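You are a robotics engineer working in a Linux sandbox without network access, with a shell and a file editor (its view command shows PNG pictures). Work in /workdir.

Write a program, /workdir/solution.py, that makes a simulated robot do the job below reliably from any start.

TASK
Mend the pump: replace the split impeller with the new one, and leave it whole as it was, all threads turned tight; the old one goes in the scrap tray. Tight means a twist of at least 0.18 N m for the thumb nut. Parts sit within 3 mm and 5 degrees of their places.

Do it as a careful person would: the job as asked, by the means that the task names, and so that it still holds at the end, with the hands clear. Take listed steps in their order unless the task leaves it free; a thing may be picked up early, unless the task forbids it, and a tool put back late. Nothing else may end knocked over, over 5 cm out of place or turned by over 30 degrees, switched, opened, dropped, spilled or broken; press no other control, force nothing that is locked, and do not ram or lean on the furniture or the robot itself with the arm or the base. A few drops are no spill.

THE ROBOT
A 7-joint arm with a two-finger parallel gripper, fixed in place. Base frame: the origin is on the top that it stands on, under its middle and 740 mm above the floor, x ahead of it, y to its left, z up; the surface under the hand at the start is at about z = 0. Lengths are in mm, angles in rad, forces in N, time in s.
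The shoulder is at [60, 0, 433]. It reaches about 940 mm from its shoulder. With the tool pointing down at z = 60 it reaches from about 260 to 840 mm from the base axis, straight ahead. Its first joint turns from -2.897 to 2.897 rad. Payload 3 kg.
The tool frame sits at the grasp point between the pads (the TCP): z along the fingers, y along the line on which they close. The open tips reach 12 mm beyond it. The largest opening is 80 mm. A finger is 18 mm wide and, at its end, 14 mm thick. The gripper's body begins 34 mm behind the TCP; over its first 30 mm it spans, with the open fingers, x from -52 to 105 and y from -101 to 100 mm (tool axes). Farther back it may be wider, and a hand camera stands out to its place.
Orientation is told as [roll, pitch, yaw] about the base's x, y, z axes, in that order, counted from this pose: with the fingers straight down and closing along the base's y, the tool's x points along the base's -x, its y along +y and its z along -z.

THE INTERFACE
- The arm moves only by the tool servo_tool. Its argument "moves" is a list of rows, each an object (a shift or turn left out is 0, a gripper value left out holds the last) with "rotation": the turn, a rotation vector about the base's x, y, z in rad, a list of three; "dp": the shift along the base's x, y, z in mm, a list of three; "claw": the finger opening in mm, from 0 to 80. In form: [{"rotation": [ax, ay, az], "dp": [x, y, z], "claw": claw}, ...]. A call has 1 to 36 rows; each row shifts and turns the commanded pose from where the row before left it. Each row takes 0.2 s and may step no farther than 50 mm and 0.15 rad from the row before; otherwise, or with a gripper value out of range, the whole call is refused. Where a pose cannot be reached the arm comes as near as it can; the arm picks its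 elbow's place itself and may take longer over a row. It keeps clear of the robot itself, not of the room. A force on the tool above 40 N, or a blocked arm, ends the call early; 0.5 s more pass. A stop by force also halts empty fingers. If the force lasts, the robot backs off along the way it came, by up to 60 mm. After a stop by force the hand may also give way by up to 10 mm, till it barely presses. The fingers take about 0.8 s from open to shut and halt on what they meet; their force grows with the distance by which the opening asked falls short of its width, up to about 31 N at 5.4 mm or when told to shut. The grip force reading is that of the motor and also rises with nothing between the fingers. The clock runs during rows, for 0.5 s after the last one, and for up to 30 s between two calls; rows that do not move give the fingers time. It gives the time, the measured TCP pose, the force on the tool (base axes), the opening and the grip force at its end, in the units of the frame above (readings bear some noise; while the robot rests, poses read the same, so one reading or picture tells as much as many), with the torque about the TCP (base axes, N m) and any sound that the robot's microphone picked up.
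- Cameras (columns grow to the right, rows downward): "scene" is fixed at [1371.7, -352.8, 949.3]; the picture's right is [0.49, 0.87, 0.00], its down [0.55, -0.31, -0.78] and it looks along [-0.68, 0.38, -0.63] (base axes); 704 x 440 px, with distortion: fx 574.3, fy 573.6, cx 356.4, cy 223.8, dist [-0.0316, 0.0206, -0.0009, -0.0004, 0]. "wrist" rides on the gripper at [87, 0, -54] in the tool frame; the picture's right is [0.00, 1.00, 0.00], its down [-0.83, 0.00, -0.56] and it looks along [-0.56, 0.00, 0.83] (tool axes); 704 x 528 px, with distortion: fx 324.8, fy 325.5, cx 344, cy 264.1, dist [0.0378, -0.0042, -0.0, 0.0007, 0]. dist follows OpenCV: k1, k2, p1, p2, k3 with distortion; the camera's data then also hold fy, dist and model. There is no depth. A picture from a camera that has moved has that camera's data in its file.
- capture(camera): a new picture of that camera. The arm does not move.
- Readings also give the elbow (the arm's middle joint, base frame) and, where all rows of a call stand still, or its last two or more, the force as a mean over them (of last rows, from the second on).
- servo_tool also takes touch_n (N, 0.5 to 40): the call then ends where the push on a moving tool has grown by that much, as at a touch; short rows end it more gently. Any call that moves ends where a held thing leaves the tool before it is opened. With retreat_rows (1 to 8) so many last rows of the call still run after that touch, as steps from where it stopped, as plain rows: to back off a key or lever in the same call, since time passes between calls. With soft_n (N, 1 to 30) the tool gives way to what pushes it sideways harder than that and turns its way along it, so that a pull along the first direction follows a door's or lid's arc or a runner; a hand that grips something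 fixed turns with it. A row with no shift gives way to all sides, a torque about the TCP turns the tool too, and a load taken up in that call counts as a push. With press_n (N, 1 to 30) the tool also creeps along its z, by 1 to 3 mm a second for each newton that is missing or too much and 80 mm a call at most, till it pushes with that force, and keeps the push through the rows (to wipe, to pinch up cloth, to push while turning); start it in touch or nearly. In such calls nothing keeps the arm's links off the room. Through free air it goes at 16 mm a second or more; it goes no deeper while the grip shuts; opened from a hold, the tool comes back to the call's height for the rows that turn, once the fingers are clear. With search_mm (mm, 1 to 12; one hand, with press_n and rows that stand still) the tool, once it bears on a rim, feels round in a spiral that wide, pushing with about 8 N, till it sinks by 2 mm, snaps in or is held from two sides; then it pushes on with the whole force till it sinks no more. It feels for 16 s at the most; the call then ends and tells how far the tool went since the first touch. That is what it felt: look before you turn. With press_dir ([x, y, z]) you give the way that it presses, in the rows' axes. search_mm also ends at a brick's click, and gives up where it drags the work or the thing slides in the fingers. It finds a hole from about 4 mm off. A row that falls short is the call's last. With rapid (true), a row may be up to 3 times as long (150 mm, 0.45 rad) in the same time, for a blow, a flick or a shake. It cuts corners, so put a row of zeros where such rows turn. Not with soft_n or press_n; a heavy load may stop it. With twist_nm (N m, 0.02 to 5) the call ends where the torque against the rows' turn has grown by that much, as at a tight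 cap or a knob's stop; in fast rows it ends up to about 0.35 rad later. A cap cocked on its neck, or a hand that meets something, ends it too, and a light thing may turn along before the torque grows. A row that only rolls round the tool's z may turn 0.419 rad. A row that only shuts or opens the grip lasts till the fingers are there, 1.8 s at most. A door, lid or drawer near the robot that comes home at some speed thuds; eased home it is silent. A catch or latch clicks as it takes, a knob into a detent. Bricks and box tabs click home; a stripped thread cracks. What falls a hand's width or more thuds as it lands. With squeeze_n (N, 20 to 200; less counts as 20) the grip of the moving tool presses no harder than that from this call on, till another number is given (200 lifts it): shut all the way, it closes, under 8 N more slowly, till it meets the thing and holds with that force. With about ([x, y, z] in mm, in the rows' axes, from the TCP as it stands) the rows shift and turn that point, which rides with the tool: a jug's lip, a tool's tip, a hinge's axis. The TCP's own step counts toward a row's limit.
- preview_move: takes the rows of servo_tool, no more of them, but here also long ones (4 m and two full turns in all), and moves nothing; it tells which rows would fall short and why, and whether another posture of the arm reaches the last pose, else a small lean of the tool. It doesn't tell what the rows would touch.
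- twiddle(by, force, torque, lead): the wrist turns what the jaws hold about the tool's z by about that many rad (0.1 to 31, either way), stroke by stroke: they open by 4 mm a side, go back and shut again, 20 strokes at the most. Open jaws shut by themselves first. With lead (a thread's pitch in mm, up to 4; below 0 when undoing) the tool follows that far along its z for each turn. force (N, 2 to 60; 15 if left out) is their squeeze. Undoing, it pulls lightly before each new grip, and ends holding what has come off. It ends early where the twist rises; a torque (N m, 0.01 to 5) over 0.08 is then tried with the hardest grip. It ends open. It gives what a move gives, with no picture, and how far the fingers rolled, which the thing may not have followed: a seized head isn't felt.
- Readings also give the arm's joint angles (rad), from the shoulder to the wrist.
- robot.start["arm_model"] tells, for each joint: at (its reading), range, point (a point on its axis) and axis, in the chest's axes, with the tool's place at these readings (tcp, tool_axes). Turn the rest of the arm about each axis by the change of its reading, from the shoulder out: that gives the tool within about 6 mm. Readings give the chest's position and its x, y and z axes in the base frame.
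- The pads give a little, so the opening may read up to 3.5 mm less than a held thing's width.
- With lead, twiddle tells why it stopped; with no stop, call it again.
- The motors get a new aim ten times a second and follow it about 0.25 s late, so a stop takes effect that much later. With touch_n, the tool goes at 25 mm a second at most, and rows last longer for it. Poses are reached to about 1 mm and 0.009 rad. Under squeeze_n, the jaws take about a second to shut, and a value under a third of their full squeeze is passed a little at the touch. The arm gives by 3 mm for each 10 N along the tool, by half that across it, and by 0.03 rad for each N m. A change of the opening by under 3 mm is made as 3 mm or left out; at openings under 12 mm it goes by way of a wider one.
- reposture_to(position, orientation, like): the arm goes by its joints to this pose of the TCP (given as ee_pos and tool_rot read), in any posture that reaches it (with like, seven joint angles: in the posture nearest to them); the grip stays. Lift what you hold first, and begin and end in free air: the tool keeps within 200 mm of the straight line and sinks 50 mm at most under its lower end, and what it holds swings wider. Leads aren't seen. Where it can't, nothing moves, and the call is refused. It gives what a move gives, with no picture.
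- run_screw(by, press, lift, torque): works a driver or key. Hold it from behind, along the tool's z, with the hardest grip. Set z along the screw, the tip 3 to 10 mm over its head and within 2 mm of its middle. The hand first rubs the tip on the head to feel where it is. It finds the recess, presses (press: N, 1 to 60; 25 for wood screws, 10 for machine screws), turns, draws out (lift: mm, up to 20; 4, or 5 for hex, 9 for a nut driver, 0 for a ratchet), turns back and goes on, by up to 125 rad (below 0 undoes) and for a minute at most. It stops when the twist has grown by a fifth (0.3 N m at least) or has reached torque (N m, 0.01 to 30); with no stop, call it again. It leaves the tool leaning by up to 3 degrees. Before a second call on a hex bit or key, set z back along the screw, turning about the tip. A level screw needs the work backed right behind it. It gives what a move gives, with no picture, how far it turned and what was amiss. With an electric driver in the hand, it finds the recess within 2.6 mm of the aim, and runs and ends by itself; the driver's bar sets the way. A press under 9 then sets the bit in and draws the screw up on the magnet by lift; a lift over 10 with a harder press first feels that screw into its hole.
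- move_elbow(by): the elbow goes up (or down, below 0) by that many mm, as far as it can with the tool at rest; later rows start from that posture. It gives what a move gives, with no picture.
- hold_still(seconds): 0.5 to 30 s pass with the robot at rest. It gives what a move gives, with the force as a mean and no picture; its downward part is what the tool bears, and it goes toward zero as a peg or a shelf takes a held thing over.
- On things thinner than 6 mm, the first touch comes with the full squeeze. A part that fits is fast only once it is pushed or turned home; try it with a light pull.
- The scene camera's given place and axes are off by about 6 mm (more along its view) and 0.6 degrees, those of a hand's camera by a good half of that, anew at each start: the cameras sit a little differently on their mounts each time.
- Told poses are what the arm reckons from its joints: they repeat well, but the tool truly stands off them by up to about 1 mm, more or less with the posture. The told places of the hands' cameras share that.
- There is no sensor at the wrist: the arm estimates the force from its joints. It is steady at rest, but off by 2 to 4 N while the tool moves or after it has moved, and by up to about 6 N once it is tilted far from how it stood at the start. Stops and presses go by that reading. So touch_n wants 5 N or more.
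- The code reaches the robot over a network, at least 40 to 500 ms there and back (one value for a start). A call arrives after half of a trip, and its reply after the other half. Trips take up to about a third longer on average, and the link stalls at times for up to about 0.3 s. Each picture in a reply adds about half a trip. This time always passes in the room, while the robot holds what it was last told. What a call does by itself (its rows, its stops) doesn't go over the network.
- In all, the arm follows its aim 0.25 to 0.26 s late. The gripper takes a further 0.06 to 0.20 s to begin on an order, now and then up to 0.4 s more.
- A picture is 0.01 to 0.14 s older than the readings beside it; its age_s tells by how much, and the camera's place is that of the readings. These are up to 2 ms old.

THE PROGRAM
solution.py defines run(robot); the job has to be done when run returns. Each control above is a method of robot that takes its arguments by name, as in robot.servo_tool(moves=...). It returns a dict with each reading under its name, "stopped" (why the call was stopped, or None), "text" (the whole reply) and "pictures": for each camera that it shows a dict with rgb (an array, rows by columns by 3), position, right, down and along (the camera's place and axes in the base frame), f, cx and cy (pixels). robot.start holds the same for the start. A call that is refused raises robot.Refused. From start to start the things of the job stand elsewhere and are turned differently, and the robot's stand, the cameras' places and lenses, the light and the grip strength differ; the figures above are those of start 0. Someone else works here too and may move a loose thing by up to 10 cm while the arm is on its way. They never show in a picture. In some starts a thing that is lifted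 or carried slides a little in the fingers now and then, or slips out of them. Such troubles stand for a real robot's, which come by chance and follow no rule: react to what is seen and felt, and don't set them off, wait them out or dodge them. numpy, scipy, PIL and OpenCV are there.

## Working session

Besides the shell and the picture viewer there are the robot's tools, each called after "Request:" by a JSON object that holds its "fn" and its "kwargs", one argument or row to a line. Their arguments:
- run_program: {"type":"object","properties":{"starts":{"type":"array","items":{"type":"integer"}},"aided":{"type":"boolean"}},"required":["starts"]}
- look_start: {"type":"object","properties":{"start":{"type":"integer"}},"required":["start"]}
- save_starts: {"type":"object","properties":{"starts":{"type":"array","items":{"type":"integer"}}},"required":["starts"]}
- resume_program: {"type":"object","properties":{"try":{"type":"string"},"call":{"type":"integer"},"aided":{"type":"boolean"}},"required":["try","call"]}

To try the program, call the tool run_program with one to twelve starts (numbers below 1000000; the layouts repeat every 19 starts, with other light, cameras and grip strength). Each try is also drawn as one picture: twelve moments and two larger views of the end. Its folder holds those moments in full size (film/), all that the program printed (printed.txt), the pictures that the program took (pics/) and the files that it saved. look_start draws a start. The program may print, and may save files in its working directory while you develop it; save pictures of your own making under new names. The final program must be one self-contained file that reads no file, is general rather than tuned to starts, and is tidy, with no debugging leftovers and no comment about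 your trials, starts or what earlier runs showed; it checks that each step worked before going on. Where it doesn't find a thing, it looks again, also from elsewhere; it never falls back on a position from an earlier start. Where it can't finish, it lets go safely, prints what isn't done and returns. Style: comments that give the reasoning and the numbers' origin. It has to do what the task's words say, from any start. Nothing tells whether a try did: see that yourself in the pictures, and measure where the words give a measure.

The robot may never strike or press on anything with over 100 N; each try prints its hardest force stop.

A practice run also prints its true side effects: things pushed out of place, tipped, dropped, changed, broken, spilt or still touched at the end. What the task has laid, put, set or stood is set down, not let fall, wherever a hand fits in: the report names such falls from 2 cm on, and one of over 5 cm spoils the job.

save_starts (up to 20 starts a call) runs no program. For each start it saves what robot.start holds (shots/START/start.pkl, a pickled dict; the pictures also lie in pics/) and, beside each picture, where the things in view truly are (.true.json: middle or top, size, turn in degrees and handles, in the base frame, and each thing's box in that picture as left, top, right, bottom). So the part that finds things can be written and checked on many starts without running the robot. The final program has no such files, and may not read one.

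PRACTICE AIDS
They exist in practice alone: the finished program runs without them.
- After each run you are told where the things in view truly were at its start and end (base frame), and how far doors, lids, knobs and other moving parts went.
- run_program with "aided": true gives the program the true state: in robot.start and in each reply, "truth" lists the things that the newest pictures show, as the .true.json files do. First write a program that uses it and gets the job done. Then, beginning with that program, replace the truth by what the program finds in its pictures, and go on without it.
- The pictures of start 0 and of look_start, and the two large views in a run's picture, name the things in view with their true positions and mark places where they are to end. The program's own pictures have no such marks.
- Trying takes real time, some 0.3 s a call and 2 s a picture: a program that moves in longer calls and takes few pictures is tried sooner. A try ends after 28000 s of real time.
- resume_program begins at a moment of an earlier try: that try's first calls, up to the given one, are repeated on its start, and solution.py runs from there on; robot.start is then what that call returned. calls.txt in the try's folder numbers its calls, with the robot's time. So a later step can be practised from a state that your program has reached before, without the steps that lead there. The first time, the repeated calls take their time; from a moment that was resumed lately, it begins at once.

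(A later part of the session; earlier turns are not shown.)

```bash
cd /workdir && ls && wc -l src/* && cat src/50_bench.py
```

```text
build.sh
dev
final_v7.py
pics
runs
shots
solution.py
src
src_v1
src_v2
src_v3
src_v4
src_v5
src_v6
src_v7
start0
   216 src/10_geometry.py
    88 src/20_parts.py
   320 src/30_vision.py
   200 src/40_arm.py
   404 src/50_bench.py
   546 src/60_job.py
   125 src/90_dev.py
  1899 total


# --------------------------------------------------------------------------
# What is where
# --------------------------------------------------------------------------

Grasp = namedtuple('Grasp', 'pose width')  # the tool's pose in a part's frame, and the part's width there
SPARE = 17.0  # the fingers open this much wider than what they take
RADIUS = np.linalg.norm(PLAN[..., :2] - SHOULDER[:2], axis=2)  # of each cell from the shoulder


class Thing:
    """Something loose. It looks the same after a turn by `period` (0: by any angle)."""

    def __init__(self, name, shape, colour, period):
        self.name, self.shape, self.colour, self.period = name, shape, colour, period
        self.skin, self.corners = shape.skin(4), shape.corners()
        size = np.ptp(self.corners, axis=0)
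        self.radius, self.middle = size[:2].mean() / 2, np.array([0, 0, size[2] / 2])
        self.pose, self.lost = None, True  # while it is lost, the pose tells where to start looking

    def rested(self, T, place):
        """T shifted so that the thing rests on this place."""
        return shifted(T, place - np.r_[apply(T, self.middle)[:2], apply(T, self.corners)[:, 2].min()])

    def lies(self, tilt=0, floor=0.0):
        """Poses in which it rests on a floor at the origin, tilted by so many degrees in any direction."""
        flat = tilt in (0, 180)
        spins = np.arange(0, max(self.period, 1e-3), (12 if flat else 30) * DEG)
        return [self.rested(upright(yaw=yaw * DEG) @ pose(turn=(0, tilt * DEG, 0)) @ upright(yaw=spin), (0, 0, floor))
                for spin in spins for yaw in ([0] if flat else range(0, 360, 20))]


class Part(Thing):
    """A part of the pump. `seat` is its place in the pump's frame, and `entry` how far above that it comes
    off its studs or shaft. It is taken by its `head`, or by its `foot` when it lies upside down: each is
    the TCP's height on it and its width there; `ear` is that height if it can be taken by an ear as well.
    `ways` are the hand's usual yaws on it. From a tilt of up to `rocks` it rocks back onto its foot:
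    that is a little less than where its centre of mass comes over its edge. (Degrees.)"""

    def __init__(self, name, shape, colour, period, seat, entry, head, foot,
                 ear=None, ways=range(0, 360, 30), rocks=55):
        super().__init__(name, shape, colour, period)
        self.seat, self.entry, self.head, self.foot = seat, entry, head, foot
        self.ear, self.ways, self.rocks = ear, ways, rocks

    def grasps(self, ways, pitch=0.0, offsets=((0, 0),), by_ear=False):
        """Grasps from these ways, with the hand pitched to either side about the line
        between its pads, and then moved by `offsets`: to the side, and back."""
        height, width = (self.ear, 18) if by_ear else self.head
        height += 9.5 * np.sin(pitch) - 12 * (1 - np.cos(pitch))  # keeps the tips' lowest corner at its height
        if pitch >= 100 * DEG:
            height, width = self.foot[0], 18 if by_ear else self.foot[1]
        return [Grasp(centre @ upright(z=height, yaw=way * DEG) @ FINGERS_DOWN @ pose(turn=(0, side, 0))
                      @ upright(aside, 0, -back), width)
                for centre in (STUDS if by_ear else [np.eye(4)]) for way in ways
                for side in {pitch, -pitch} for aside, back in offsets]

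    def end_grasps(self, back):
        """Grasps that pinch a part on its side from foot to top, with the TCP `back` short of its axis."""
        return [Grasp(backed(pose(self.middle, (0, 0, way * DEG)) @ pose(turn=(side * DEG, 0, 0)), back),
                      2 * self.middle[2]) for way in range(0, 360, 5) for side in (90, -90)]

    def allows(self, grasp):
        """Whether the hand can shut there, with 3.5 mm of the part under its pads and clear of the rest."""
        hand, skin = fingers(grasp.width) + fingers(grasp.width + SPARE) + PALM, apply(inverse(grasp.pose), self.skin)
        return hand.distance(skin).min() > 0.2 and fingers(grasp.width - 14).distance(skin).min() < -3.5


class Bench:
    """The robot's picture of the table, and the looking and moving that keep it true."""

    def __init__(self, robot):
        self.robot, self.arm = robot, Arm(robot)
        self.mount, self.wood = np.eye(4), None  # the hand camera's seat, and the table's tone in it
        self.pump = self.leaflet = None
        self.bare = self.top = None  # the cells of PLAN that are free, and those on the table
        self.crowding = None  # for each cell, how much room the hand lacks there to turn freely
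        self.fixed = STAND.skin(12)  # points on all that is to stay where it is
        self.held = self.in_hand = None
        self.hunch = None  # the best guess of the last spot(), however poor
        # The fingertips reach 12 mm past the TCP. Each grip keeps them just clear of what lies below:
        # the cover's pipe (nuts), the cover's disc, the motor's top (chamber) and the vanes.
        self.nuts = [Part('thumb nut', NUT, RED, 0, stud @ upright(z=102), 12.5, (29.5, 26), (2, 17.2), rocks=15)
                     for stud in STUDS]
        self.cover = Part('inlet cover', COVER, CREAM, np.pi, upright(z=96), 18.5, (20, 26.5), (1, 52),
                          ear=14, ways=(15, 45, 75, 195, 225, 255))
        self.chamber = Part('pump chamber', CHAMBER, GREY, 2 * np.pi, upright(z=70), 44.5, (22, 52), (4, 52),
                            ear=22, ways=(20, 45, 200, 225))
        self.old, self.new = (Part(name, impeller(colour), colour, 60 * DEG, upright(z=73), 13.4, (26.6, 14), (1, 36))
                              for name, colour in (('split impeller', BROWN), ('new impeller', PALE)))
        self.tray = Thing('scrap tray', TRAY, DARK, np.pi)
        self.things = self.nuts + [self.cover, self.chamber, self.old, self.new, self.tray]

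    # ---- what is known

    def placed(self, without=None):
        return [thing for thing in self.things if not thing.lost and thing not in (without, self.held)]

    def load(self):
        """The held part's shape in the tool's frame."""
        return self.held.shape.at(self.in_hand) if self.held else NOTHING

    def known(self, without=None):
        """The shapes of all that is known, where it is."""
        shapes = [thing.shape.at(thing.pose) for thing in self.placed(without)] + [MOTOR.at(self.pump)]
        if self.leaflet is not None:
            shapes.append(LEAFLET.at(self.leaflet))
        if self.held is not without:
            shapes.append(self.load().at(self.arm.tool))
        return sum(shapes, NOTHING)

    def obstacles(self, without=None):
        return np.vstack([self.fixed] + [apply(thing.pose, thing.skin) for thing in self.placed(without)])

    def is_on_pump(self, thing):
        return gap(thing.pose, self.pump) < 65 and thing.pose[2, 3] > 55

    def off_seat(self, part):
        """The part's pose, told from its seat."""
        return inverse(self.pump @ part.seat) @ part.pose

    def is_home(self, part):
        """Within the 3 mm and 5 degrees asked for, less what the pictures may be off. (Too low it can only seem.)"""
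        off = self.off_seat(part)
        spin = abs(wrap(yaw_of(off), part.period)) if part.period else 0
        return np.hypot(*off[:2, 3]) < 2.3 and -3 < off[2, 3] < 2 and max(tilt_of(off), spin) < 4 * DEG

    def is_in_tray(self, thing):
        x, y, z = apply(inverse(self.tray.pose) @ thing.pose, thing.middle)
        return abs(x) < 52 and abs(y) < 37 and z < 28

    # ---- getting about

    def station(self, place):
        """The bearing of the nearest place over which the hand can turn freely."""
        cost = np.linalg.norm(PLAN[..., :2] - place[:2], axis=2) + 30 * self.crowding
        return bearing(PLAN[np.unravel_index(cost.argmin(), cost.shape)])

    def routes(self, start, goal):
        """Ways up, across and down, the lowest first. The hand turns as it goes, or else only out in the open."""
        for height in np.arange(np.clip(max(start[2, 3], goal[2, 3]), 100, 400), 420, 20):
            ends = [raised(T, height - T[2, 3]) for T in (start, goal)]
            yield [start, *ends, goal]
            stops = [tool_at(*self.station(T[:3, 3]), *stance(T)[2:]) for T in ends]
            if max(map(gap, ends, stops)) > 20:
                yield [start, ends[0], *stops, ends[1], goal]

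    def travel(self, goal):
        """Go to the goal by the first route that leaves 8 mm of extra room all the way, even if the load
        slides down by 7 mm. Across, hand and load stay above anything loose (a cotton reel is 56 mm
        tall), wherever it has been moved to. A load goes at 100 mm/s: should it slip out, it lands near by."""
        start, points, load = self.arm.tool, self.obstacles(), self.load() + self.load().at(upright(z=7))
        rated = []
        for route in self.routes(start, goal):
            legs = list(map(between, route, route[1:]))
            room = min(clearance(T, self.arm.opening, points, load) for T in sum(legs[1:-1], [route[1]]))
            rated.append((room, legs))
            if room > 8:
                break
        room, legs = max(rated, key=lambda route: route[0])
        if room < min(CRAMPED, clearance(start, self.arm.opening, points)):
            raise Trouble('there is no free way for the hand')
        self.arm.follow(*legs, stride=20 if self.held else 40)

    def unwind(self):
        """The elbow wanders to one side as the arm works, and leaning the hand may turn the wrist over.
        Either ends with a joint at its stop. So once the third or the fifth joint has left its usual range, the
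        posture is reset: high up, or from as high as the arm still gets, if that is above the pump."""
        if abs(self.arm.joints[2]) > 1.2 or abs(self.arm.joints[4]) > 1.4:
            top = tool_at(*self.station(self.arm.tool[:3, 3]), HIGH, TWIST_MIDDLE)
            try:
                self.travel(top)
            except Trouble:
                if self.arm.tool[2, 3] < LOW - 20:
                    raise
            self.arm.reset_posture(top)

    def look(self, hiding=NOTHING):
        """A picture of the hand's camera. Until its seat is known, the fingers may show 2.5 mm off."""
        picture = self.robot.capture(camera='wrist')['pictures']['wrist']
        hand = fingers(self.arm.opening, 2.5 if self.pump is None else 1.5) + hiding
        view = View(picture, hand.at(self.arm.tool), self.mount, self.wood)
        if self.wood is not None:
            self.wood = view.wood
        return view

    def look_round(self, place, height):
        """Four pictures, a quarter turn of the hand apart; from higher up if the hand has no room to turn."""
        twists, points, (radius, direction) = [-1.55, 0.0, 1.57, 3.1], self.obstacles(), self.station(place)
        if twist_of(self.arm.tool) > TWIST_MIDDLE:
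            twists.reverse()
        while height < HIGH and any(clearance(tool_at(radius, direction, height, twist), self.arm.opening, points,
                                              self.load()) < 10 for twist in np.arange(0, 6.3, 0.3)):
            height += 20
        views = []
        for twist in twists:
            self.travel(tool_at(radius, direction, height, twist))
            views.append(self.look(self.load()))
        return views

    # ---- the first look over the table

    def map_table(self, views):
        """The hand sweeps 125 mm as it turns. It needs that and some more from the robot's
        stand, and from the table's edge, where a wall may stand."""
        self.bare, self.top = bare_table(views)
        room = np.minimum(ndimage.distance_transform_edt(self.top) * CELL, STAND.distance(PLAN + (0, 0, 50)))
        self.crowding = np.maximum(150 - room, 0) + np.abs(RADIUS - RADIUS.clip(NEAR, FAR))

    def stations(self):
        """Places 300 mm apart all over the table, as far as the arm reaches; the nearest first."""
        places = PLAN[::60, ::60][(self.top & (RADIUS > 200) & (RADIUS < 850))[::60, ::60]]
        return sorted(places, key=lambda place: np.linalg.norm(place - self.arm.tool[:3, 3]))

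    def survey(self):
        """Find the pump, settle the camera's seat on it, and map the table."""
        arm, pictures = self.arm, self.robot.start['pictures']
        first = [View(pictures['scene']), View(pictures['wrist'], fingers(arm.opening, 2.5).at(arm.tool))]
        self.map_table(first)
        hints = [bearing(T[:3, 3]) for score, T in pump_guesses(first)[:1] if score > 0.35]
        # 70 mm off the pump's axis, so that these views and the near ones don't all turn about one line.
        hints = [tool_at(radius + (70 if radius < 470 else -70), direction, 0, 0)[:3, 3] for radius, direction in hints]
        for place in hints + self.stations():
            views = self.look_round(place, HIGH)
            if any(score > 0.25 and self.calibrate([guess], views, np.geomspace(30, 2, 24))
                   for score, guess in pump_guesses(views)[:4]):
                self.wood = np.median([view.wood for view in views], axis=0)
                views += self.look_round(self.pump[:3, 3], 215)
                # Only the outlet and the arrow tell the pump's front from its back.
                if self.calibrate([self.pump, self.pump @ upright(yaw=np.pi)], views, np.geomspace(10, 1.5, 12)):
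                    break
        else:
            raise Trouble('the pump was not found')
        for part in self.nuts + [self.cover, self.chamber, self.old]:
            part.pose, part.lost = self.pump @ part.seat, False
        newest = views
        for place in self.stations() + [None]:
            self.map_table(views)
            if self.leaflet is None:
                self.leaflet = find_leaflet(views, self.bare, self.top)
            missing = [thing for thing in (self.tray, self.new) if thing.lost and not self.spot(thing, newest)]
            if not missing:
                break
            if place is None:
                raise Trouble(f'the {missing[0].name} was not found')
            newest = self.look_round(place, HIGH)
            views = views + newest
        others = clutter(views, self.known() + STAND + ARM_FOOT)
        # No part can lie where something else stands.
        self.top &= ~ndimage.binary_dilation(footprint(others[others[:, 2] > 20]), iterations=2)
        self.fixed = np.vstack([self.fixed, others, MOTOR.at(self.pump).skin(4)]
                               + ([] if self.leaflet is None else [LEAFLET.at(self.leaflet).skin(7)]))

    def calibrate(self, guesses, views, reaches):
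        """Fit the whole pump and the camera's seat together. The seat is said to be off by some 3 mm
        (more along the view) and 0.3 degrees. A true fit finds 0.7 to 0.9 of the edges, a false one under 0.6."""
        fits = [fit(WHOLE_PUMP, T, (6, 6, 0.7, 0.002, 0.002, 0.08), views, reaches=reaches,
                    mount_spread=(2, 2, 4, 0.005, 0.005, 0.005)) for T in guesses]
        T, found, mount = max(fits, key=lambda item: item[1])
        if found > 0.62:
            self.pump, self.mount = T, self.mount @ mount
            for view in views:
                view.camera = view.camera @ mount
        return found > 0.62

    # ---- finding things again

    def guesses(self, thing, views, known, fallen):
        """Likely poses of a thing, each with the spread of its fit. What has fallen may lie any way up
        (leaning on an edge, on its side, on its rim and head, on its head), on the pump too. Among so many
        poses only a steep view can tell, so it is looked for no farther off than the camera is high."""
        eye = np.mean([view.eye for view in views], axis=0)
        area = self.top & (np.linalg.norm(PLAN[..., :2] - eye[:2], axis=2) < (eye[2] if fallen else np.inf))
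        tall = Shape([solid for solid in known.solids if solid.colour not in (BLUE, DARK)])  # all but plate and tray
        standing = outline_guesses(thing, thing.lies(), 0.7, area, views, known, tall)
        guesses = [(score, T, (4, 4, 0.7, 0.01, 0.01, 0.15)) for score, T in standing[:6]]
        if not fallen or thing is self.tray:
            return guesses
        alike = Shape([solid for solid in known.solids if solid.colour in (thing.colour, PALE)])
        over_pump = area & (np.linalg.norm(PLAN - self.pump[:3, 3], axis=2) < 55)
        floors = [(4, 4, area, tall), (thing.seat[2, 3], 12, over_pump, alike), (STUD_TIP, 12, over_pump, alike)]
        for floor, spread, area, blind in floors:
            for tilt in (0, 25, 80, 140, 180):
                found = outline_guesses(thing, thing.lies(tilt, floor), spread, area, views, known, blind)
                guesses += [(score, T, (4, 4, spread, 0.15, 0.15, 0.15)) for score, T in found[:3]]
        fallen_back = [(0.7, raised(self.pump @ thing.seat @ upright(yaw=spin), lift), (3, 3, 5, 0.1, 0.1, 0.15))
                       for lift in np.arange(0, thing.entry + 1, 6) if over_pump.any()
                       for spin in (np.arange(3) * 20 * DEG if 0 < thing.period < 2 else [0])]
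        return best_first(guesses)[:24] + fallen_back

    def spot(self, thing, views, fallen=False):
        """Search these views for a thing. A guess is rated by its outline, its edges and its colour together."""
        def rated(guesses):
            for score, T, spread in guesses:
                axes = pose(apply(T, thing.middle))
                T, found, _ = fit(thing.shape, T, spread, views, known, (8, 6, 4, 3, 2, 1.5), axes)
                depth = -apply(T, thing.corners)[:, 2].min()
                if depth < 5:  # nothing reaches into the table
                    colour = colour_match(thing.shape.at(T), views, known)
                    yield found ** 2 * np.sqrt(score * colour), score, raised(T, max(depth, 0))

        known = self.known(thing)
        finds = best_first(rated(self.guesses(thing, views, known, fallen)))
        # A half-hidden outline tells where a small thing is, but not how it lies: then every way is tried there.
        doubts = [find for find in finds if fallen and thing.radius < 20 and finds[0][0] < 0.25 and find[0] > 0.04]
        for _, score, T in doubts[:1] + [find for find in doubts if gap(find[2], doubts[0][2]) > 40][:1]:
            middle = apply(T, thing.middle)
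            finds += rated((score, shifted(lie, middle - apply(lie, thing.middle)), (4, 4, 4, 0.2, 0.2, 0.2))
                           for tilt in (25, 80, 140) for lie in thing.lies(tilt))
        merit, _, best = max(finds, key=lambda find: find[0], default=(0, 0, None))
        self.hunch = best
        if merit < 0.13:  # the thing itself rates 0.15 to 0.6, look-alikes 0.11 at most
            return False
        if thing.pose is not None and thing.period:  # of the poses that look alike, keep the nearest to the last
            off = yaw_of(inverse(thing.pose) @ best)
            best = best @ upright(yaw=wrap(off, thing.period) - off)
        thing.pose, thing.lost = levelled(best) if tilt_of(best) < 3 * DEG else best, False
        return True

    def search(self, thing):
        """Look for a lost thing round the place where it was last, then from higher up, then all over the table.
        What is seen from high up gets a closer look. Things near it are looked over too: one may have been hit."""
        looks = [(thing.pose[:3, 3], LOW)] + [(place, HIGH) for place in [thing.pose[:3, 3]] + self.stations()]
        while looks:
            place, height = looks.pop(0)
            try:
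                self.unwind()
                views = self.look_round(place, height)
            except Trouble:
                continue
            if self.spot(thing, views, fallen=True) and height == LOW:
                for other in self.placed(thing):
                    near = gap(other.pose, self.arm.tool) < 200 and not self.is_on_pump(other)
                    if near and not self.sight(other, views):
                        self.spot(other, views, fallen=True)
                return views
            if height == HIGH and self.hunch is not None:
                looks.insert(0, (self.hunch[:3, 3], LOW))
            thing.lost = True
        raise DeadEnd(f'the {thing.name} cannot be found')

    def match(self, thing, views, guesses, spread, axes=None):
        """Fit a thing from each guess till one fits well. Returns the best pose, or None. Its colour
        is asked for only where there is doubt, because a near view may show mostly sheen or shade."""
        others, best = self.known(thing), (0.0, None)
        for guess in guesses:
            T, found, _ = fit(thing.shape, guess, spread, views, others, (10, 7, 5, 3, 2, 1.5), axes)
            if thing in (self.old, self.new):  # the fit may have caught the wrong side of a vane, 6 degrees off
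                spun = [T @ upright(yaw=spin * DEG) for spin in (0, -6, 6)]
                T, found, _ = max((fit(thing.shape, U, spread, views, others, (3, 2, 1.5), axes) for U in spun),
                                  key=lambda item: item[1])
            sure = found > 0.7 or thing is self.held
            if found > best[0] and (sure or colour_match(thing.shape.at(T), views, others) > 0.03):
                best = found, T
            if best[0] > 0.62:
                break
        return best[1] if best[0] > 0.42 else None

    def refit_pump(self, views):
        """The arm's told pose is off by up to 1 mm, and differently in each posture. So the pump is placed
        anew in each near picture, along with what sits on it."""
        riders = [thing for thing in self.placed() if self.is_on_pump(thing)]
        shape = sum((thing.shape.at(inverse(self.pump) @ thing.pose) for thing in riders), MOTOR)
        T, found, _ = fit(shape, self.pump, (1, 1, 0.4, 0.001, 0.001, 0.008), views,
                          self.load().at(self.arm.tool), (5, 4, 3, 2, 1.5))
        if found > 0.4:
            for thing in riders:
                thing.pose = levelled(T) @ inverse(self.pump) @ thing.pose
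            self.pump = levelled(T)

    def sight(self, thing, views):
        """Update the pose of a thing that ought to be in these near views. False if it isn't there."""
        if self.is_on_pump(thing):
            self.refit_pump(views)
            if self.is_home(thing):
                return True
        standing = tilt_of(thing.pose) < 3 * DEG
        spread = (3, 3, 0.2, 1e-3, 1e-3, 0.1) if standing else (3, 3, 0.5, 0.05, 0.05, 0.1)
        guesses = [shifted(thing.pose, (x, y, 0)) for x, y in ((0, 0), (4, 0), (-4, 0), (0, 4), (0, -4))]
        T = self.match(thing, views, guesses, spread, pose(apply(thing.pose, thing.middle)))
        if T is not None:
            thing.pose = levelled(T) if standing else T
        return T is not None or self.spot(thing, views)

    def sight_held(self, view):
        """Update the held part's pose in the hand; False if it can't be made out. It stays midway
        between the pads, but may have slid along them, spun, or swung about the line between them.
        A swing of under 3 degrees is taken for the fit's error."""
        tool, part = self.arm.tool, self.held
        changes = [((0, 0, 0), 0, 0), ((0, 0, 5), 0, 0), ((4, 0, 0), 0, 0), ((-4, 0, 0), 0, 0), ((0, 0, 10), 0, 0),
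                   *(((0, 0, 2), swing, 0) for swing in (0.17, -0.17, 0.35, -0.35)),
                   *(((0, 0, 2), 0, spin) for spin in (0.2, -0.2, 0.4, -0.4) if part.period)]
        guesses = [tool @ pose(shift, (0, swing, 0)) @ self.in_hand @ upright(yaw=spin)
                   for shift, swing, spin in changes]
        T = self.match(part, [view], guesses, (2, 0.7, 3, 0.002, 0.05, 0.05), tool)
        if T is None:
            return False
        swing = turn_of(inverse(tool) @ T @ inverse(self.in_hand))[1]
        if abs(swing) < 3 * DEG:
            T, _, _ = fit(part.shape, tool @ pose(turn=(0, -swing, 0)) @ inverse(tool) @ T,
                          (0.5, 0.5, 1, 1e-3, 1e-3, 0.02), [view], self.known(part), (4, 3, 2, 1.5), tool)
        self.in_hand = inverse(tool) @ T
        return True
```

```bash
cd /workdir && sed -n 1,330p src/60_job.py
```

```text
# --------------------------------------------------------------------------
# Handling the parts
# --------------------------------------------------------------------------

HOVER = 45.0  # from so high above its grip, the hand sees a whole part ahead of the fingers
TIGHT = 0.2  # N m: the 0.18 asked for, and the error of the idle reading


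class Hands(Bench):
    """Taking, carrying and putting down. Each step raises Trouble if it did not work."""

    def __init__(self, robot):
        super().__init__(robot)
        self.width = 26.0  # of the part that is being handled, where the fingers take it
        self.tried = []  # the poses in which a leaning hand has come at it in vain

    # ---- choosing poses

    def room_at(self, tool, width, points, spare=SPARE):
        """The room for the open hand to come in to this pose, along its fingers; far below zero if the arm can't
        reach it. A leaning hand may pass under something, so its way is checked closely, up to the pump's height."""
        if not within_reach(tool):
            return -100
        way = [tool, backed(tool, 20)]
        if lean_of(tool) > 3 * DEG:
            way += [backed(tool, 10), backed(tool, 32)] + [raised(backed(tool, HOVER), up) for up in range(0, 80, 10)]
        room = min(clearance(tool, width + spare, points[::20]), 12)  # a quick test, which spares most of the others
        for T in way:
            if room > CRAMPED:
                room = min(room, clearance(T, width + spare, points))
        return room

    def is_untried(self, tool):
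        return all(np.linalg.norm(turn_of(tool @ inverse(T))) > 20 * DEG for T in self.tried)

    def roomiest(self, groups, points, allowed=lambda choice: True):
        """`groups` are lists of (choice, tool pose, width), the most wanted list first. Returns the best choice
        of the first list in which the hand has its room; failing that, the least cramped of all; or None."""
        def first_in_reach(options):
            options = islice((option for option in options if allowed(option[1])), 8)
            return next((choice for _, choice, tool in options if self.arm.can_reach(tool)), None)

        twist, cramped = twist_of(self.arm.tool), []
        for group in groups:
            rated = [(self.room_at(tool, width, points), choice, tool) for choice, tool, width in group]
            roomy = [option for option in rated if option[0] > 0]
            choice = first_in_reach(sorted(roomy, key=lambda option: abs(twist_of(option[2]) - twist) - option[0]))
            if choice is not None:
                return choice
            cramped += [option for option in rated if CRAMPED < option[0] <= 0]
        return first_in_reach(best_first(cramped))

    def choose_grasp(self, part, goals):
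        """A straight grasp that also suits one of the poses that the part is to go to, if there is one. Else
        the hand is pitched as little as gets it to the part, which may stand in a corner or have fallen over.
        After that come an ear, a slight hold with the pads' edges, and the ends of a small part. None if there
        is no room at all, or if the part has rolled under the pump's outlet or ears."""
        points, tilt = self.obstacles(part), tilt_of(part.pose)
        if not self.is_on_pump(part) and any(part.shape.at(raised(part.pose, up)).distance(points).min() < -3
                                             for up in range(40, 80, 10)):
            return None

        def lists():
            for wanted in (4, 0):
                yield [grasp for grasp in part.grasps(part.ways)
                       if any(self.room_at(goal @ grasp.pose, grasp.width, points) > wanted for goal in goals)]
            yield part.grasps(part.ways)
            full = [(0, back) for back in ((0, 3, 6) if tilt > 45 * DEG else (0,))]
            slight = list(product((0, 5.5, -5.5), (0, 4, 8)))  # the pads reach 9 mm to each side, and 12 mm on
            for by_ear, offsets in [(False, full)] + [(True, full)] * bool(part.ear) + [(False, slight)]:
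                for pitch in np.arange(0, 181, 5) * DEG:
                    if abs(pitch - tilt) < 55 * DEG:
                        yield part.grasps(range(0, 360, 5), pitch, offsets, by_ear)
            if part.radius < 20:
                yield from map(part.end_grasps, (4, 7, 10))

        groups = ([(grasp, part.pose @ grasp.pose, grasp.width) for grasp in grasps] for grasps in lists())
        return self.roomiest(groups, points,
                             lambda grasp: self.is_untried(part.pose @ grasp.pose) and part.allows(grasp))

    def pushes(self, part, points):
        """Ways to push a part along with a fingertip: the hand's opening, and its poses from first to last. Those come
        first that bring it farthest from all that is tall (110 mm off, the hand can turn any way) and from the pump."""
        space = ndimage.distance_transform_edt(self.top & ~footprint(points[points[:, 2] > 30])) * CELL
        worth = np.minimum(space, 110) + 0.5 * np.linalg.norm(PLAN - self.pump[:3, 3], axis=2) * (space > 0)
        skin, middle, ways = apply(part.pose, part.skin), apply(part.pose, [part.middle]), []
        for heading in np.arange(0, 360, 20) * DEG:
            way = np.array([np.cos(heading), np.sin(heading), 0])
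            for length in range(10, 70, 10):
                if part.shape.at(shifted(part.pose, way * length + (0, 0, 2))).distance(points).min() < -1:
                    break
                gain = worth[footprint(middle + way * length)][0] - worth[footprint(middle)][0]
                if gain > 5 and length % 30 == 0:
                    ways.append((gain, way, length))
        for _, way, length in best_first(ways):
            # The tip reaches `depth` down the part's side. It is that of both fingers, shut, or of either, wide open.
            for depth, (opening, y), pitch, yaw in product((14, 7), ((0, 0), (78, 47), (78, -47)),
                                                           (0, 15, -15, 30, -30, 45), range(0, 360, 15)):
                tool = upright(yaw=yaw * DEG) @ pose(turn=(0, pitch * DEG, 0)) @ FINGERS_DOWN
                tip = apply(tool, [(u, y + v, 12) for u in (-9.5, 9.5) for v in ((-7, 7) if y else (-15, 15))])
                upper = skin[skin[:, 2] > skin[:, 2].max() - depth]
                tool = shifted(tool, np.r_[(upper.mean(0) - tip.mean(0))[:2], upper[:, 2].min() - tip[:, 2].min()])
                behind = np.ptp(tip @ way) / 2 + upper.mean(0) @ way - (upper @ way).min() + 4
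                yield opening, [shifted(tool, way * (run - behind)) for run in np.linspace(0, length + 4, 3)]

    def choose_goal(self, lists, allowed=lambda goal: True):
        """Of these lists of poses for the held part, the pose that suits the hand best, or None."""
        groups = ([(goal, goal @ inverse(self.in_hand), self.width) for goal in goals] for goals in lists)
        return self.roomiest(groups, self.obstacles(), allowed)

    def choose_place(self, part, places):
        """A pose for the held part on one of these places: upright if the hand can manage, else as nearly so as
        it can. If it would not rock onto its foot from there, it is laid on its side, in such a way that a hand
        which leans 45 degrees toward its head can take it again and right it further."""
        def leads_on(goal):
            if part is self.old or tilt_of(goal) < (part.rocks + 3) * DEG:
                return True
            x, y, _ = apply(goal, (0, 0, part.head[0]))
            tool = upright(x, y, 25, np.arctan2(goal[1, 2], goal[0, 2])) @ pose(turn=(0, 45 * DEG, 0)) @ FINGERS_DOWN
            return self.room_at(tool, part.head[1], self.obstacles()) > 5 and self.arm.can_reach(tool)

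        def lists(angles):
            """The part tilted by each angle about the line between the pads; last, as it hangs in the hand."""
            tilts = [[inverse(self.in_hand) @ pose(turn=(0, side * DEG, 0)) for side in {a, -a}] for a in angles]
            return ([part.rested(upright(yaw=yaw * DEG) @ tool @ self.in_hand, place)
                     for yaw in range(0, 360, 20) for tool in tools]
                    for tools in tilts + [[FINGERS_DOWN]] for place in places)

        goal = self.choose_goal(lists(a for a in range(0, 145, 5) if not part.rocks < a < 80), leads_on)
        if goal is None:  # then any way will do, for now
            goal = self.choose_goal(lists(range(0, 181, 10)))
        if goal is None:
            raise DeadEnd(f'there is no room to put the {part.name} down')
        return goal

    def free_spots(self):
        """Places to set the held part aside, best first: near the pump, in easy reach, well clear of all
        else, and where the hand can turn freely. A hand that has to lean needs twice the room, and
        keeps beyond 470 mm, inside which the forearm stands so steeply that the wrist would turn over."""
        wanted, nearest = (85, NEAR) if lean_of(self.in_hand) < 20 * DEG else (170, 470)
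        free = self.bare & ~footprint(np.vstack([apply(thing.pose, thing.skin) for thing in self.placed()]))
        room = ndimage.distance_transform_edt(free) * CELL
        cost = (np.linalg.norm(PLAN - self.pump[:3, 3], axis=2) + 6 * np.maximum(wanted - room, 0)
                + 2 * self.crowding + 3 * np.abs(RADIUS - RADIUS.clip(nearest, 620)))
        if self.leaflet is not None:
            cost += 2 * np.maximum(150 - LEAFLET.at(self.leaflet).distance(PLAN), 0)
        cost[(room < 60) | (RADIUS < NEAR) | (RADIUS > FAR)] = np.inf  # the chamber's ears reach 49 mm out
        spots = []
        while len(spots) < 5 and np.isfinite(cost.min()):
            spots.append(PLAN[np.unravel_index(cost.argmin(), cost.shape)])
            cost[np.linalg.norm(PLAN - spots[-1], axis=2) < 70] = np.inf
        return spots

    # ---- taking

    def holds(self):
        """The pads give, so the opening reads up to 3.5 mm less than the part is wide."""
        return -4.5 < self.arm.opening - self.width < 2.5

    def check_grip(self, part):
        if not self.holds():
            raise Trouble(f'the {part.name} is not between the fingers')

    def nudge(self, part):
        """Push a part out of a corner where it can't be taken, and see where it has gone."""
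        arm, points, skin = self.arm, self.obstacles(part), apply(part.pose, part.skin)
        for opening, push in self.pushes(part, points):
            if (self.is_untried(push[0]) and all(self.room_at(T, opening, points, spare=0) > CRAMPED for T in push)
                    and self.room_at(push[0], opening, skin, spare=0) > 0 and arm.can_reach(push[0])):
                self.tried.append(push[0])
                arm.grip(opening)
                self.travel(backed(push[0], HOVER))
                if arm.feel(push[0], stride=4) < 3:
                    arm.feel(push[-1])
                arm.feel(backed(arm.tool, HOVER), stride=4, touch=20)
                part.lost = True
                return self.search(part)
        raise Trouble(f'there is no room to take the {part.name}')

    def reach(self, part, choose):
        """Bring the open fingers round the part, in the grasp that choose() gives. The part is looked at from
        above and again between the fingers, because someone may have moved it meanwhile."""
        arm = self.arm
        for _ in range(4):
            before, choice = part.pose, choose()
            if choice is None:
                self.nudge(part)
                continue
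            grasp, self.width = choice
            arm.grip(self.width + SPARE)
            self.travel(backed(part.pose @ grasp, HOVER))
            if not self.sight(part, [self.look()]):
                break
            if gap(before, part.pose) > 6:
                continue
            arm.trim(kept_out(backed(part.pose @ grasp, HOVER - 15)))
            if lean_of(arm.tool) > 3 * DEG:
                self.tried.append(arm.tool)
            before, short = part.pose, arm.feel(part.pose @ grasp, stride=4)
            if short > 3 or not self.sight(part, [self.look()]) or gap(before, part.pose) > 4:
                break
            return arm.trim(part.pose @ grasp)
        raise Trouble(f'the fingers did not get round the {part.name}')

    def pick(self, part, goals):
        """Take a part and lift it, feeling for a snag till it is off its studs or shaft."""
        arm = self.arm
        self.reach(part, lambda: self.choose_grasp(part, goals))
        arm.grip(0)
        self.check_grip(part)
        if self.is_on_pump(part):
            clear = raised(arm.tool, max(part.entry + 6 - self.off_seat(part)[2, 3], 10))
        else:
            clear = backed(arm.tool, HOVER if lean_of(arm.tool) > 3 * DEG else 10)
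        self.held, self.in_hand = part, inverse(arm.tool) @ part.pose
        if arm.feel(clear, stride=4, touch=16) > 4 and self.holds():
            self.let_go(part)
            raise Trouble(f'the {part.name} does not come up')
        self.check_grip(part)
        self.tried = []

    # ---- putting down

    def carry(self, part, goal, above):
        """Bring the held part over the goal, and take a picture."""
        self.travel(raised(goal, above) @ inverse(self.in_hand))
        self.check_grip(part)
        return self.look()

    def let_go(self, part):
        """Take the push off the part, open, draw back, and look at it."""
        arm = self.arm
        part.pose, self.held = arm.tool @ self.in_hand, None
        arm.run([{'dp': [0, 0, 1.0]}, {'claw': self.width + SPARE}])
        arm.follow(between(arm.tool, backed(arm.tool, HOVER)))
        return [self.look()]

    def set_down(self, part, place):
        """Lower the held part onto the place below it, 1.5 mm farther than it should take, so that
        it can't drop. Returns pictures that show where it has come to rest."""
        arm, goal = self.arm, self.choose_place(part, [place])
        tool = goal @ inverse(self.in_hand)
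        arm.follow(between(arm.tool, raised(tool, arm.tool[2, 3] - tool[2, 3])), [raised(tool, 14)], stride=20)
        arm.feel(raised(tool, -1.5))
        self.check_grip(part)
        views = self.let_go(part)
        part.pose = part.rested(levelled(goal), place)
        part.lost = tilt_of(goal) > (part.rocks + 3) * DEG or not self.sight(part, views)
        return self.search(part) if part.lost else views

    def place_under(self, part, goal):
        return np.r_[apply(goal, part.middle)[:2], apply(goal, part.corners)[:, 2].min()]

    def is_clear(self, place, radius, colour, view):
        """Whether the floor round a place shows nothing but its own colour, but for specks of 200 mm^2 in all."""
        cells = PLAN[np.linalg.norm(PLAN[..., :2] - place[:2], axis=2) < radius] + (0, 0, place[2])
        return (looks_of(colour, cells, [view], self.load().at(self.arm.tool)) < 0.1).sum() * CELL ** 2 < 200

    def park(self, part):
        """Set the held part down on a free spot, having seen that nothing has been moved onto it."""
        for _ in range(4):
            goal = self.choose_place(part, self.free_spots())
            view, place = self.carry(part, goal, 70), self.place_under(part, goal)
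            self.sight_held(view)
            if self.is_clear(place, 50, WOOD, view):
                return self.set_down(part, place)
            self.bare[np.linalg.norm(PLAN - place, axis=2) < 50] = False
        raise Trouble(f'there is no free place for the {part.name}')

    def scrap(self, part):
        """Set the held part down in the tray, as near to its middle as the arm reaches."""
        tray = self.tray
        for _ in range(4):
            if tray.lost:
                self.search(tray)
            before = tray.pose
            # These keep an impeller 10 mm off the tray's walls.
            places = [(x, y, TRAY_FLOOR) for x in (0, -15, 15, -30, 30) for y in (0, -15, 15)]
            goal = self.choose_place(part, apply(before, sorted(places, key=np.linalg.norm)))
            view, place = self.carry(part, goal, 70), self.place_under(part, goal)
            self.sight_held(view)
            tray.lost = not self.sight(tray, [view]) or not self.is_clear(place, 25, DARK, view)
            if not tray.lost and gap(before, tray.pose) < 6:
                if not (self.sight(tray, self.set_down(part, place)) and self.is_in_tray(part)):
                    tray.lost = True
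                    raise Trouble(f'the {part.name} is not in the tray')
                return
        raise Trouble('the tray is not where it was seen')

    # ---- fitting

    def seats(self, part):
        """Where a part may sit. An impeller has six like ways; all else goes back just as it was."""
        return [self.pump @ part.seat @ upright(yaw=k * part.period) for k in range(6 if part is self.new else 1)]

    def offer(self, part, seat):
        """Line the held part up just over its studs or shaft; `seat` is in the pump's frame. Part and
        pump are seen in one picture, so what is wrong with the camera's place drops out."""
        arm = self.arm
        view = self.carry(part, self.pump @ seat, part.entry + 12)
        for _ in range(4):
            if not self.sight_held(view):
                raise Trouble(f'the {part.name} cannot be made out in the hand')
            self.refit_pump([view])
            goal = raised(self.pump @ seat, part.entry + 4) @ inverse(self.in_hand)
            if lean_of(goal) > 6 * DEG:
                raise Trouble(f'the {part.name} has swung in the fingers')
            far = gap(goal, arm.tool) > 1.5 or np.linalg.norm(turn_of(goal @ inverse(arm.tool))) > 0.025
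            arm.trim(goal)
            if not far:
                break
            view = self.look()

    def check_home(self, part, seat, views):
        """See that a part which has been let go sits on its seat."""
        part.pose = self.pump @ seat
        self.refit_pump(views)
        guesses = [raised(self.pump @ seat, lift) for lift in (0, 4, 8)]
        T = self.match(part, views, guesses, (0.3, 0.3, 2, 0.005, 0.005, 0.05))
        if T is not None:
            part.pose = T
        if T is None or not self.is_home(part):
            raise Trouble(f'the {part.name} is not on its seat')

    def seat(self, part, seat):
        """Lower the held part over its studs or shaft. If it sticks, lift it and line it up anew."""
        arm = self.arm
        for _ in range(3):
```

```bash
cd /workdir && sed -n 330,546p src/60_job.py; cat dev/state.py; cat dev/sub.py; cat build.sh
```

```text
        for _ in range(3):
            self.offer(part, seat)
            is_down = arm.sink(raised(self.pump @ seat, -1.5) @ inverse(self.in_hand), touch=14)
            self.check_grip(part)
            if is_down:
                return self.check_home(part, seat, self.let_go(part))
            arm.feel(raised(self.pump @ seat, part.entry + 7) @ inverse(self.in_hand), stride=4, touch=16)
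        raise Trouble(f'the {part.name} does not go home')

    # ---- threads

    def hand_at_nut(self, nut, lift, twist):
        """The tool on the nut's stud, with the nut `lift` above its seat."""
        seat = self.pump @ nut.seat
        return tool_at(*bearing(seat[:3, 3]), seat[2, 3] + lift + nut.head[0], twist)

    def swing(self, nut):
        """The two twists between which the hand swings at this nut: half a turn, or less if room is short."""
        points, twists = self.obstacles(nut), TWIST_MIDDLE + np.arange(-11, 12) * 0.2
        rooms = np.array([self.room_at(self.hand_at_nut(nut, 0, twist), nut.head[1], points) for twist in twists])
        for steps in (16, 12, 8, 5):
            k = max(range(len(twists) - steps),
                    key=lambda k: rooms[k:k + steps + 1].min() - 0.1 * abs(twists[k] + 0.1 * steps - TWIST_MIDDLE))
            if rooms[k:k + steps + 1].min() > CRAMPED:
                return twists[k], twists[k + steps]
        raise Trouble('there is no room to turn the thumb nut')

    def reach_nut(self, nut, twist):
        """Bring the open fingers round a nut on its stud. Returns how far it is above its seat."""
        lift = max(self.off_seat(nut)[2, 3], 0)
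        self.reach(nut, lambda: Grasp(inverse(nut.pose) @ self.hand_at_nut(nut, lift, twist), nut.head[1]))
        return lift

    def stroke(self, nut, lift, start, end):
        """Open, swing to `start`, take hold and turn to `end`, following the thread. Returns the nut's new lift."""
        arm, travel, height = self.arm, (end - start) * LEAD, np.clip(lift, 0, THREAD)
        twist = twist_of(arm.tool)
        if abs(start - twist) > 0.1:
            arm.roll(start - twist, first=[{'claw': self.width + SPARE}])
        arm.roll(end - start, travel, rows_along([arm.tool, self.hand_at_nut(nut, height, start)]) + [{'claw': 0}])
        self.check_grip(nut)
        nut.pose = raised(self.pump @ nut.seat, np.clip(lift + travel, 0, THREAD))
        return lift + travel

    def unscrew(self, nut):
        """Turn the nut off its stud and lift it. A light pull shows whether it is free."""
        arm, (start, end) = self.arm, self.swing(nut)
        lift = self.reach_nut(nut, start)
        while lift < 3 * THREAD:
            lift = self.stroke(nut, lift, start, end)
            if lift > THREAD + 0.2 * PITCH:
                before = arm.tool
                if arm.feel(raised(before, 6), stride=2) < 2:
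                    self.held, self.in_hand = nut, inverse(self.hand_at_nut(nut, THREAD, end)) @ nut.pose
                    arm.feel(raised(arm.tool, 8), stride=4, touch=16)
                    return self.check_grip(nut)
                arm.feel(before)  # back down before the fingers open, in case it was free after all
        raise Trouble('the thumb nut does not come off')

    def screw_on(self, nut):
        """Start the held nut on its stud, turning it about its own axis under a light push, and tighten it."""
        arm, (end, start) = self.arm, self.swing(nut)
        yaw = yaw_of(inverse(self.pump @ nut.seat) @ self.hand_at_nut(nut, 0, start) @ self.in_hand)
        seat = nut.seat @ upright(yaw=yaw)
        self.offer(nut, seat)
        if not arm.sink(raised(self.pump @ seat, THREAD - 2) @ inverse(self.in_hand), stride=2):
            raise Trouble('the thumb nut does not go onto its stud')
        self.check_grip(nut)
        axis = apply(arm.tool @ self.in_hand, (0, 0, nut.head[0])) - arm.tool[:3, 3]
        arm.roll(end - twist_of(arm.tool), step=0.14, press_n=7, about=list(axis))
        self.check_grip(nut)
        nut.pose, self.held = arm.tool @ self.in_hand, None
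        self.tighten(nut, THREAD + (end - start) * LEAD)

    def tighten(self, nut, lift):
        """Run the nut between the fingers down from `lift` above its seat, and turn it tight.

        Near the seat it goes in steps of 0.15 rad, with a torque reading after each: for a quarter turn past
        the seat at least, and till the mean of the last eight passes TIGHT (one alone scatters by 0.1 N m).
        From the seat on, the torque rises by 0.4 N m a rad till the pads slip on the knob, at about 0.4 N m,
        which spares the thread. (A stop by twist_nm would let the hand spring back and undo the nut a little.)"""
        arm, (end, start) = self.arm, self.swing(nut)
        arm.grip(self.width + SPARE)
        arm.trim(self.hand_at_nut(nut, lift, twist_of(arm.tool)))
        idle, torques, step = arm.idle_torque(), [], 0.15
        while lift > (start - end) * LEAD:
            lift = self.stroke(nut, lift, start, end)
        lift = self.stroke(nut, lift, start, start - step)
        while lift > -PITCH / 4 or np.mean(torques[-8:]) < TIGHT:
            if lift < -3 * PITCH:
                raise Trouble('the thumb nut does not get tight')
            if twist_of(arm.tool) < end + step:
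                lift = self.stroke(nut, lift, start, start - step)
            arm.roll(-step)
            lift -= step * LEAD
            torques.append(arm.torque - idle)
        self.check_grip(nut)
        arm.grip(self.width + SPARE)
        arm.rise(HOVER)
        self.check_home(nut, nut.seat, [self.look()])
        print(f'A thumb nut is tight, at {np.mean(torques[-8:]):.2f} N m.')


# --------------------------------------------------------------------------
# The job
# --------------------------------------------------------------------------

class Job(Hands):
    """Each step starts from how things stand, so after a mishap it can simply be tried again."""

    slipped = None  # the part that last fell out of the fingers

    def take(self, part, goals=()):
        if self.held is part:
            return
        off = self.off_seat(part)
        if part in self.nuts and np.hypot(*off[:2, 3]) < 3 and abs(off[2, 3]) < THREAD + 1:
            self.unscrew(part)
        else:
            self.pick(part, goals)

    def take_off(self, part):
        if self.held is part or self.is_on_pump(part):
            self.take(part)
            self.park(part)

    def throw_out(self, part):
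        """If it has slipped and fallen into the tray, one try is made to take it up and set it down properly."""
        slipped, self.slipped = self.slipped, None
        if part in (self.held, slipped) or not self.is_in_tray(part):
            self.take(part)
            self.scrap(part)

    def put_on(self, part):
        """A part that is still held after a mishap, or could only be had with the
        hand pitched, is first set down where there is room to take it straight."""
        if self.held is part:
            self.park(part)
        if self.is_home(part):
            if part in self.nuts:
                self.tighten(part, self.reach_nut(part, self.swing(part)[1]))
            return
        for _ in range(6):
            self.unwind()
            self.take(part, [] if part in self.nuts else self.seats(part))
            if lean_of(self.in_hand) < 5 * DEG:
                if part in self.nuts:
                    return self.screw_on(part)
                goal = self.choose_goal([self.seats(part)])
                if goal is not None:
                    return self.seat(part, inverse(self.pump) @ goal)
            self.park(part)
        raise DeadEnd(f'the {part.name} cannot be held so that it fits')

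    def back_off(self, part):
        """After a mishap: get clear. Unless the part is still in the hand, it has to be looked for."""
        arm = self.arm
        if self.held and not self.holds():
            part.pose, self.held, self.slipped = arm.tool @ self.in_hand, None, part
        if not self.held:
            part.lost = True
            if arm.opening > 5:  # the fingers may be round something
                arm.grip(max(arm.opening, self.width + SPARE))
        arm.feel(kept_out(backed(arm.tool, np.clip(LOW - arm.tool[2, 3], 1, 70))), stride=5, touch=20)

    def persist(self, step, part):
        for tries_left in reversed(range(12)):
            try:
                if part.lost:
                    self.search(part)
                self.unwind()
                return step(part)
            except Trouble as trouble:
                self.back_off(part)
                if not tries_left or isinstance(trouble, DeadEnd):
                    raise
                print(f'Trying again, because {trouble}.')

    def inspect(self):
        """A last look at the pump, from all round."""
        views = self.look_round(self.pump[:3, 3], 215)
        for part in [self.chamber, self.cover] + self.nuts:
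            self.check_home(part, part.seat, views)

    def leave(self):
        """Put down what is still held, and take the hand well clear."""
        try:
            if self.held:
                self.park(self.held)
        finally:
            self.arm.rise(max(300 - self.arm.tool[2, 3], 0))

    def mend(self):
        """The steps of the leaflet, in its order."""
        steps = ([('find the pump, the new impeller and the tray', self.survey)]
                 + [(f'take off the {part.name}', self.persist, self.take_off, part)
                    for part in self.nuts + [self.cover, self.chamber]]
                 + [('put the split impeller in the tray', self.persist, self.throw_out, self.old)]
                 + [(f'fit the {part.name}', self.persist, self.put_on, part)
                    for part in [self.new, self.chamber, self.cover] + self.nuts]
                 + [('see that the pump is whole', self.inspect)])
        for k, (_, step, *arguments) in enumerate(steps):
            try:
                step(*arguments)
            except Trouble as trouble:
                print(f'Stopped, because {trouble}. Not done:', '; '.join(name for name, *_ in steps[k:]))
                return
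        print('The pump is mended.')


def run(robot):
    job = Job(robot)
    job.mend()
    try:
        job.leave()
    except Trouble as trouble:
        print(f'Not done: put down the last part, because {trouble}')
exec(open('/workdir/dev/load.py').read())
import pickle, glob
np.set_printoptions(precision=2, suppress=True, linewidth=200)
NEW = False
def rec(run, n):
    global NEW; NEW = int(run[:3]) > 21
    return pickle.load(open(f'/workdir/runs/{run}/v{n:03d}.pkl', 'rb'))
def count(run): return len(glob.glob(f'/workdir/runs/{run}/v*.pkl'))
def view_of(d, mount=None, wood='own'):
    pic = dict(d['pic']); pic['rgb'] = cv2.imdecode(d['png'], 1)
    v = View(pic, fingers(d['w'], spare=2.5).at(d['tool']), d['mount'] if mount is None else mount, d['wood'] if isinstance(wood, str) else wood)
    v.rgb = pic['rgb']; return v
class _FakeRobot:
    start = dict(tool_rot=[0, 0, 0], ee_pos=[500, 0, 300], grip_width=80, moment=[0, 0, 0], **{'joint angles': [0] * 7})
def set_state(job, d):
    job.arm.tool, job.arm.opening, job.mount, job.wood, job.pump, job.leaflet = d['tool'], d['w'], d['mount'], d['wood'], d['pump'], d['leaflet']
    for t, (_, p, o) in zip(job.things, d['things']): t.pose, t.lost = p, (o if d.get('v2', True) and NEW else p is None)
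    job.held = None if d['held'] is None else job.things[d['held']]; job.in_hand = d['in_hand']
def job_at(run, n, survey=True):
    job = Job(_FakeRobot())
    if survey:
        first = next(k for k in range(9, 40) if rec(run, k)['things'][0][1] is not None)
        d = rec(run, first); set_state(job, d)
        views = job.views = [view_of(rec(run, k), d['mount']) for k in range(first - 8, first)]
        job.map_table(views)
        job.clutter = clutter(views, job.known() + STAND + ARM_FOOT)
        job.top &= ~ndimage.binary_dilation(footprint(job.clutter[job.clutter[:, 2] > 20]), iterations=2)
        job.fixed = np.vstack([job.fixed, job.clutter, MOTOR.at(job.pump).skin(4)] + ([] if job.leaflet is None else [LEAFLET.at(job.leaflet).skin(7)]))
    set_state(job, rec(run, n)); return job
def P(T): return 'None' if T is None else f"{T[:3,3].round(1)} yaw {yaw_of(T)/DEG:.1f} tilt {tilt_of(T)/DEG:.1f}"
def draw(view, shape=None, others=NOTHING, at=None, size=90, scale=4):
    img = view.rgb; c = view.size // 2 if at is None else view.project(np.array(at, float)).astype(int)
    M = np.float32([[scale, 0, scale * (size - c[0])], [0, scale, scale * (size - c[1])]])
    out = cv2.warpAffine(img, M, (2 * size * scale, 2 * size * scale), flags=cv2.INTER_CUBIC)
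    if shape is not None:
        pts, _ = shape.curves(view.eye); pts = pts[~(shape + others + view.hand).hides(view.eye, pts)]
        for u, v in view.project(pts): cv2.circle(out, (int(round(scale * (u - c[0] + size))), int(round(scale * (v - c[1] + size)))), 1, (0, 255, 0), -1)
    return out
def save(imgs, cols=None):
    cols = cols or len(imgs); imgs = imgs + [imgs[0] * 0] * (-len(imgs) % cols)
    cv2.imwrite('/workdir/dev/m.png', np.vstack([np.hstack(imgs[k:k + cols]) for k in range(0, len(imgs), cols)])[..., ::-1])
def sub(p, *pairs):
    s=open(p).read()
    for a,b in pairs:
        assert s.count(a)==1,(p,a,s.count(a))
        s=s.replace(a,b)
    open(p,'w').write(s)
#!/bin/sh
cd /workdir
if [ "$1" = final ]; then cat src/[1-8]*.py > solution.py; else cat src/*.py > solution.py; fi
python3 -m py_compile solution.py && wc -l solution.py; rm -rf __pycache__; date
```

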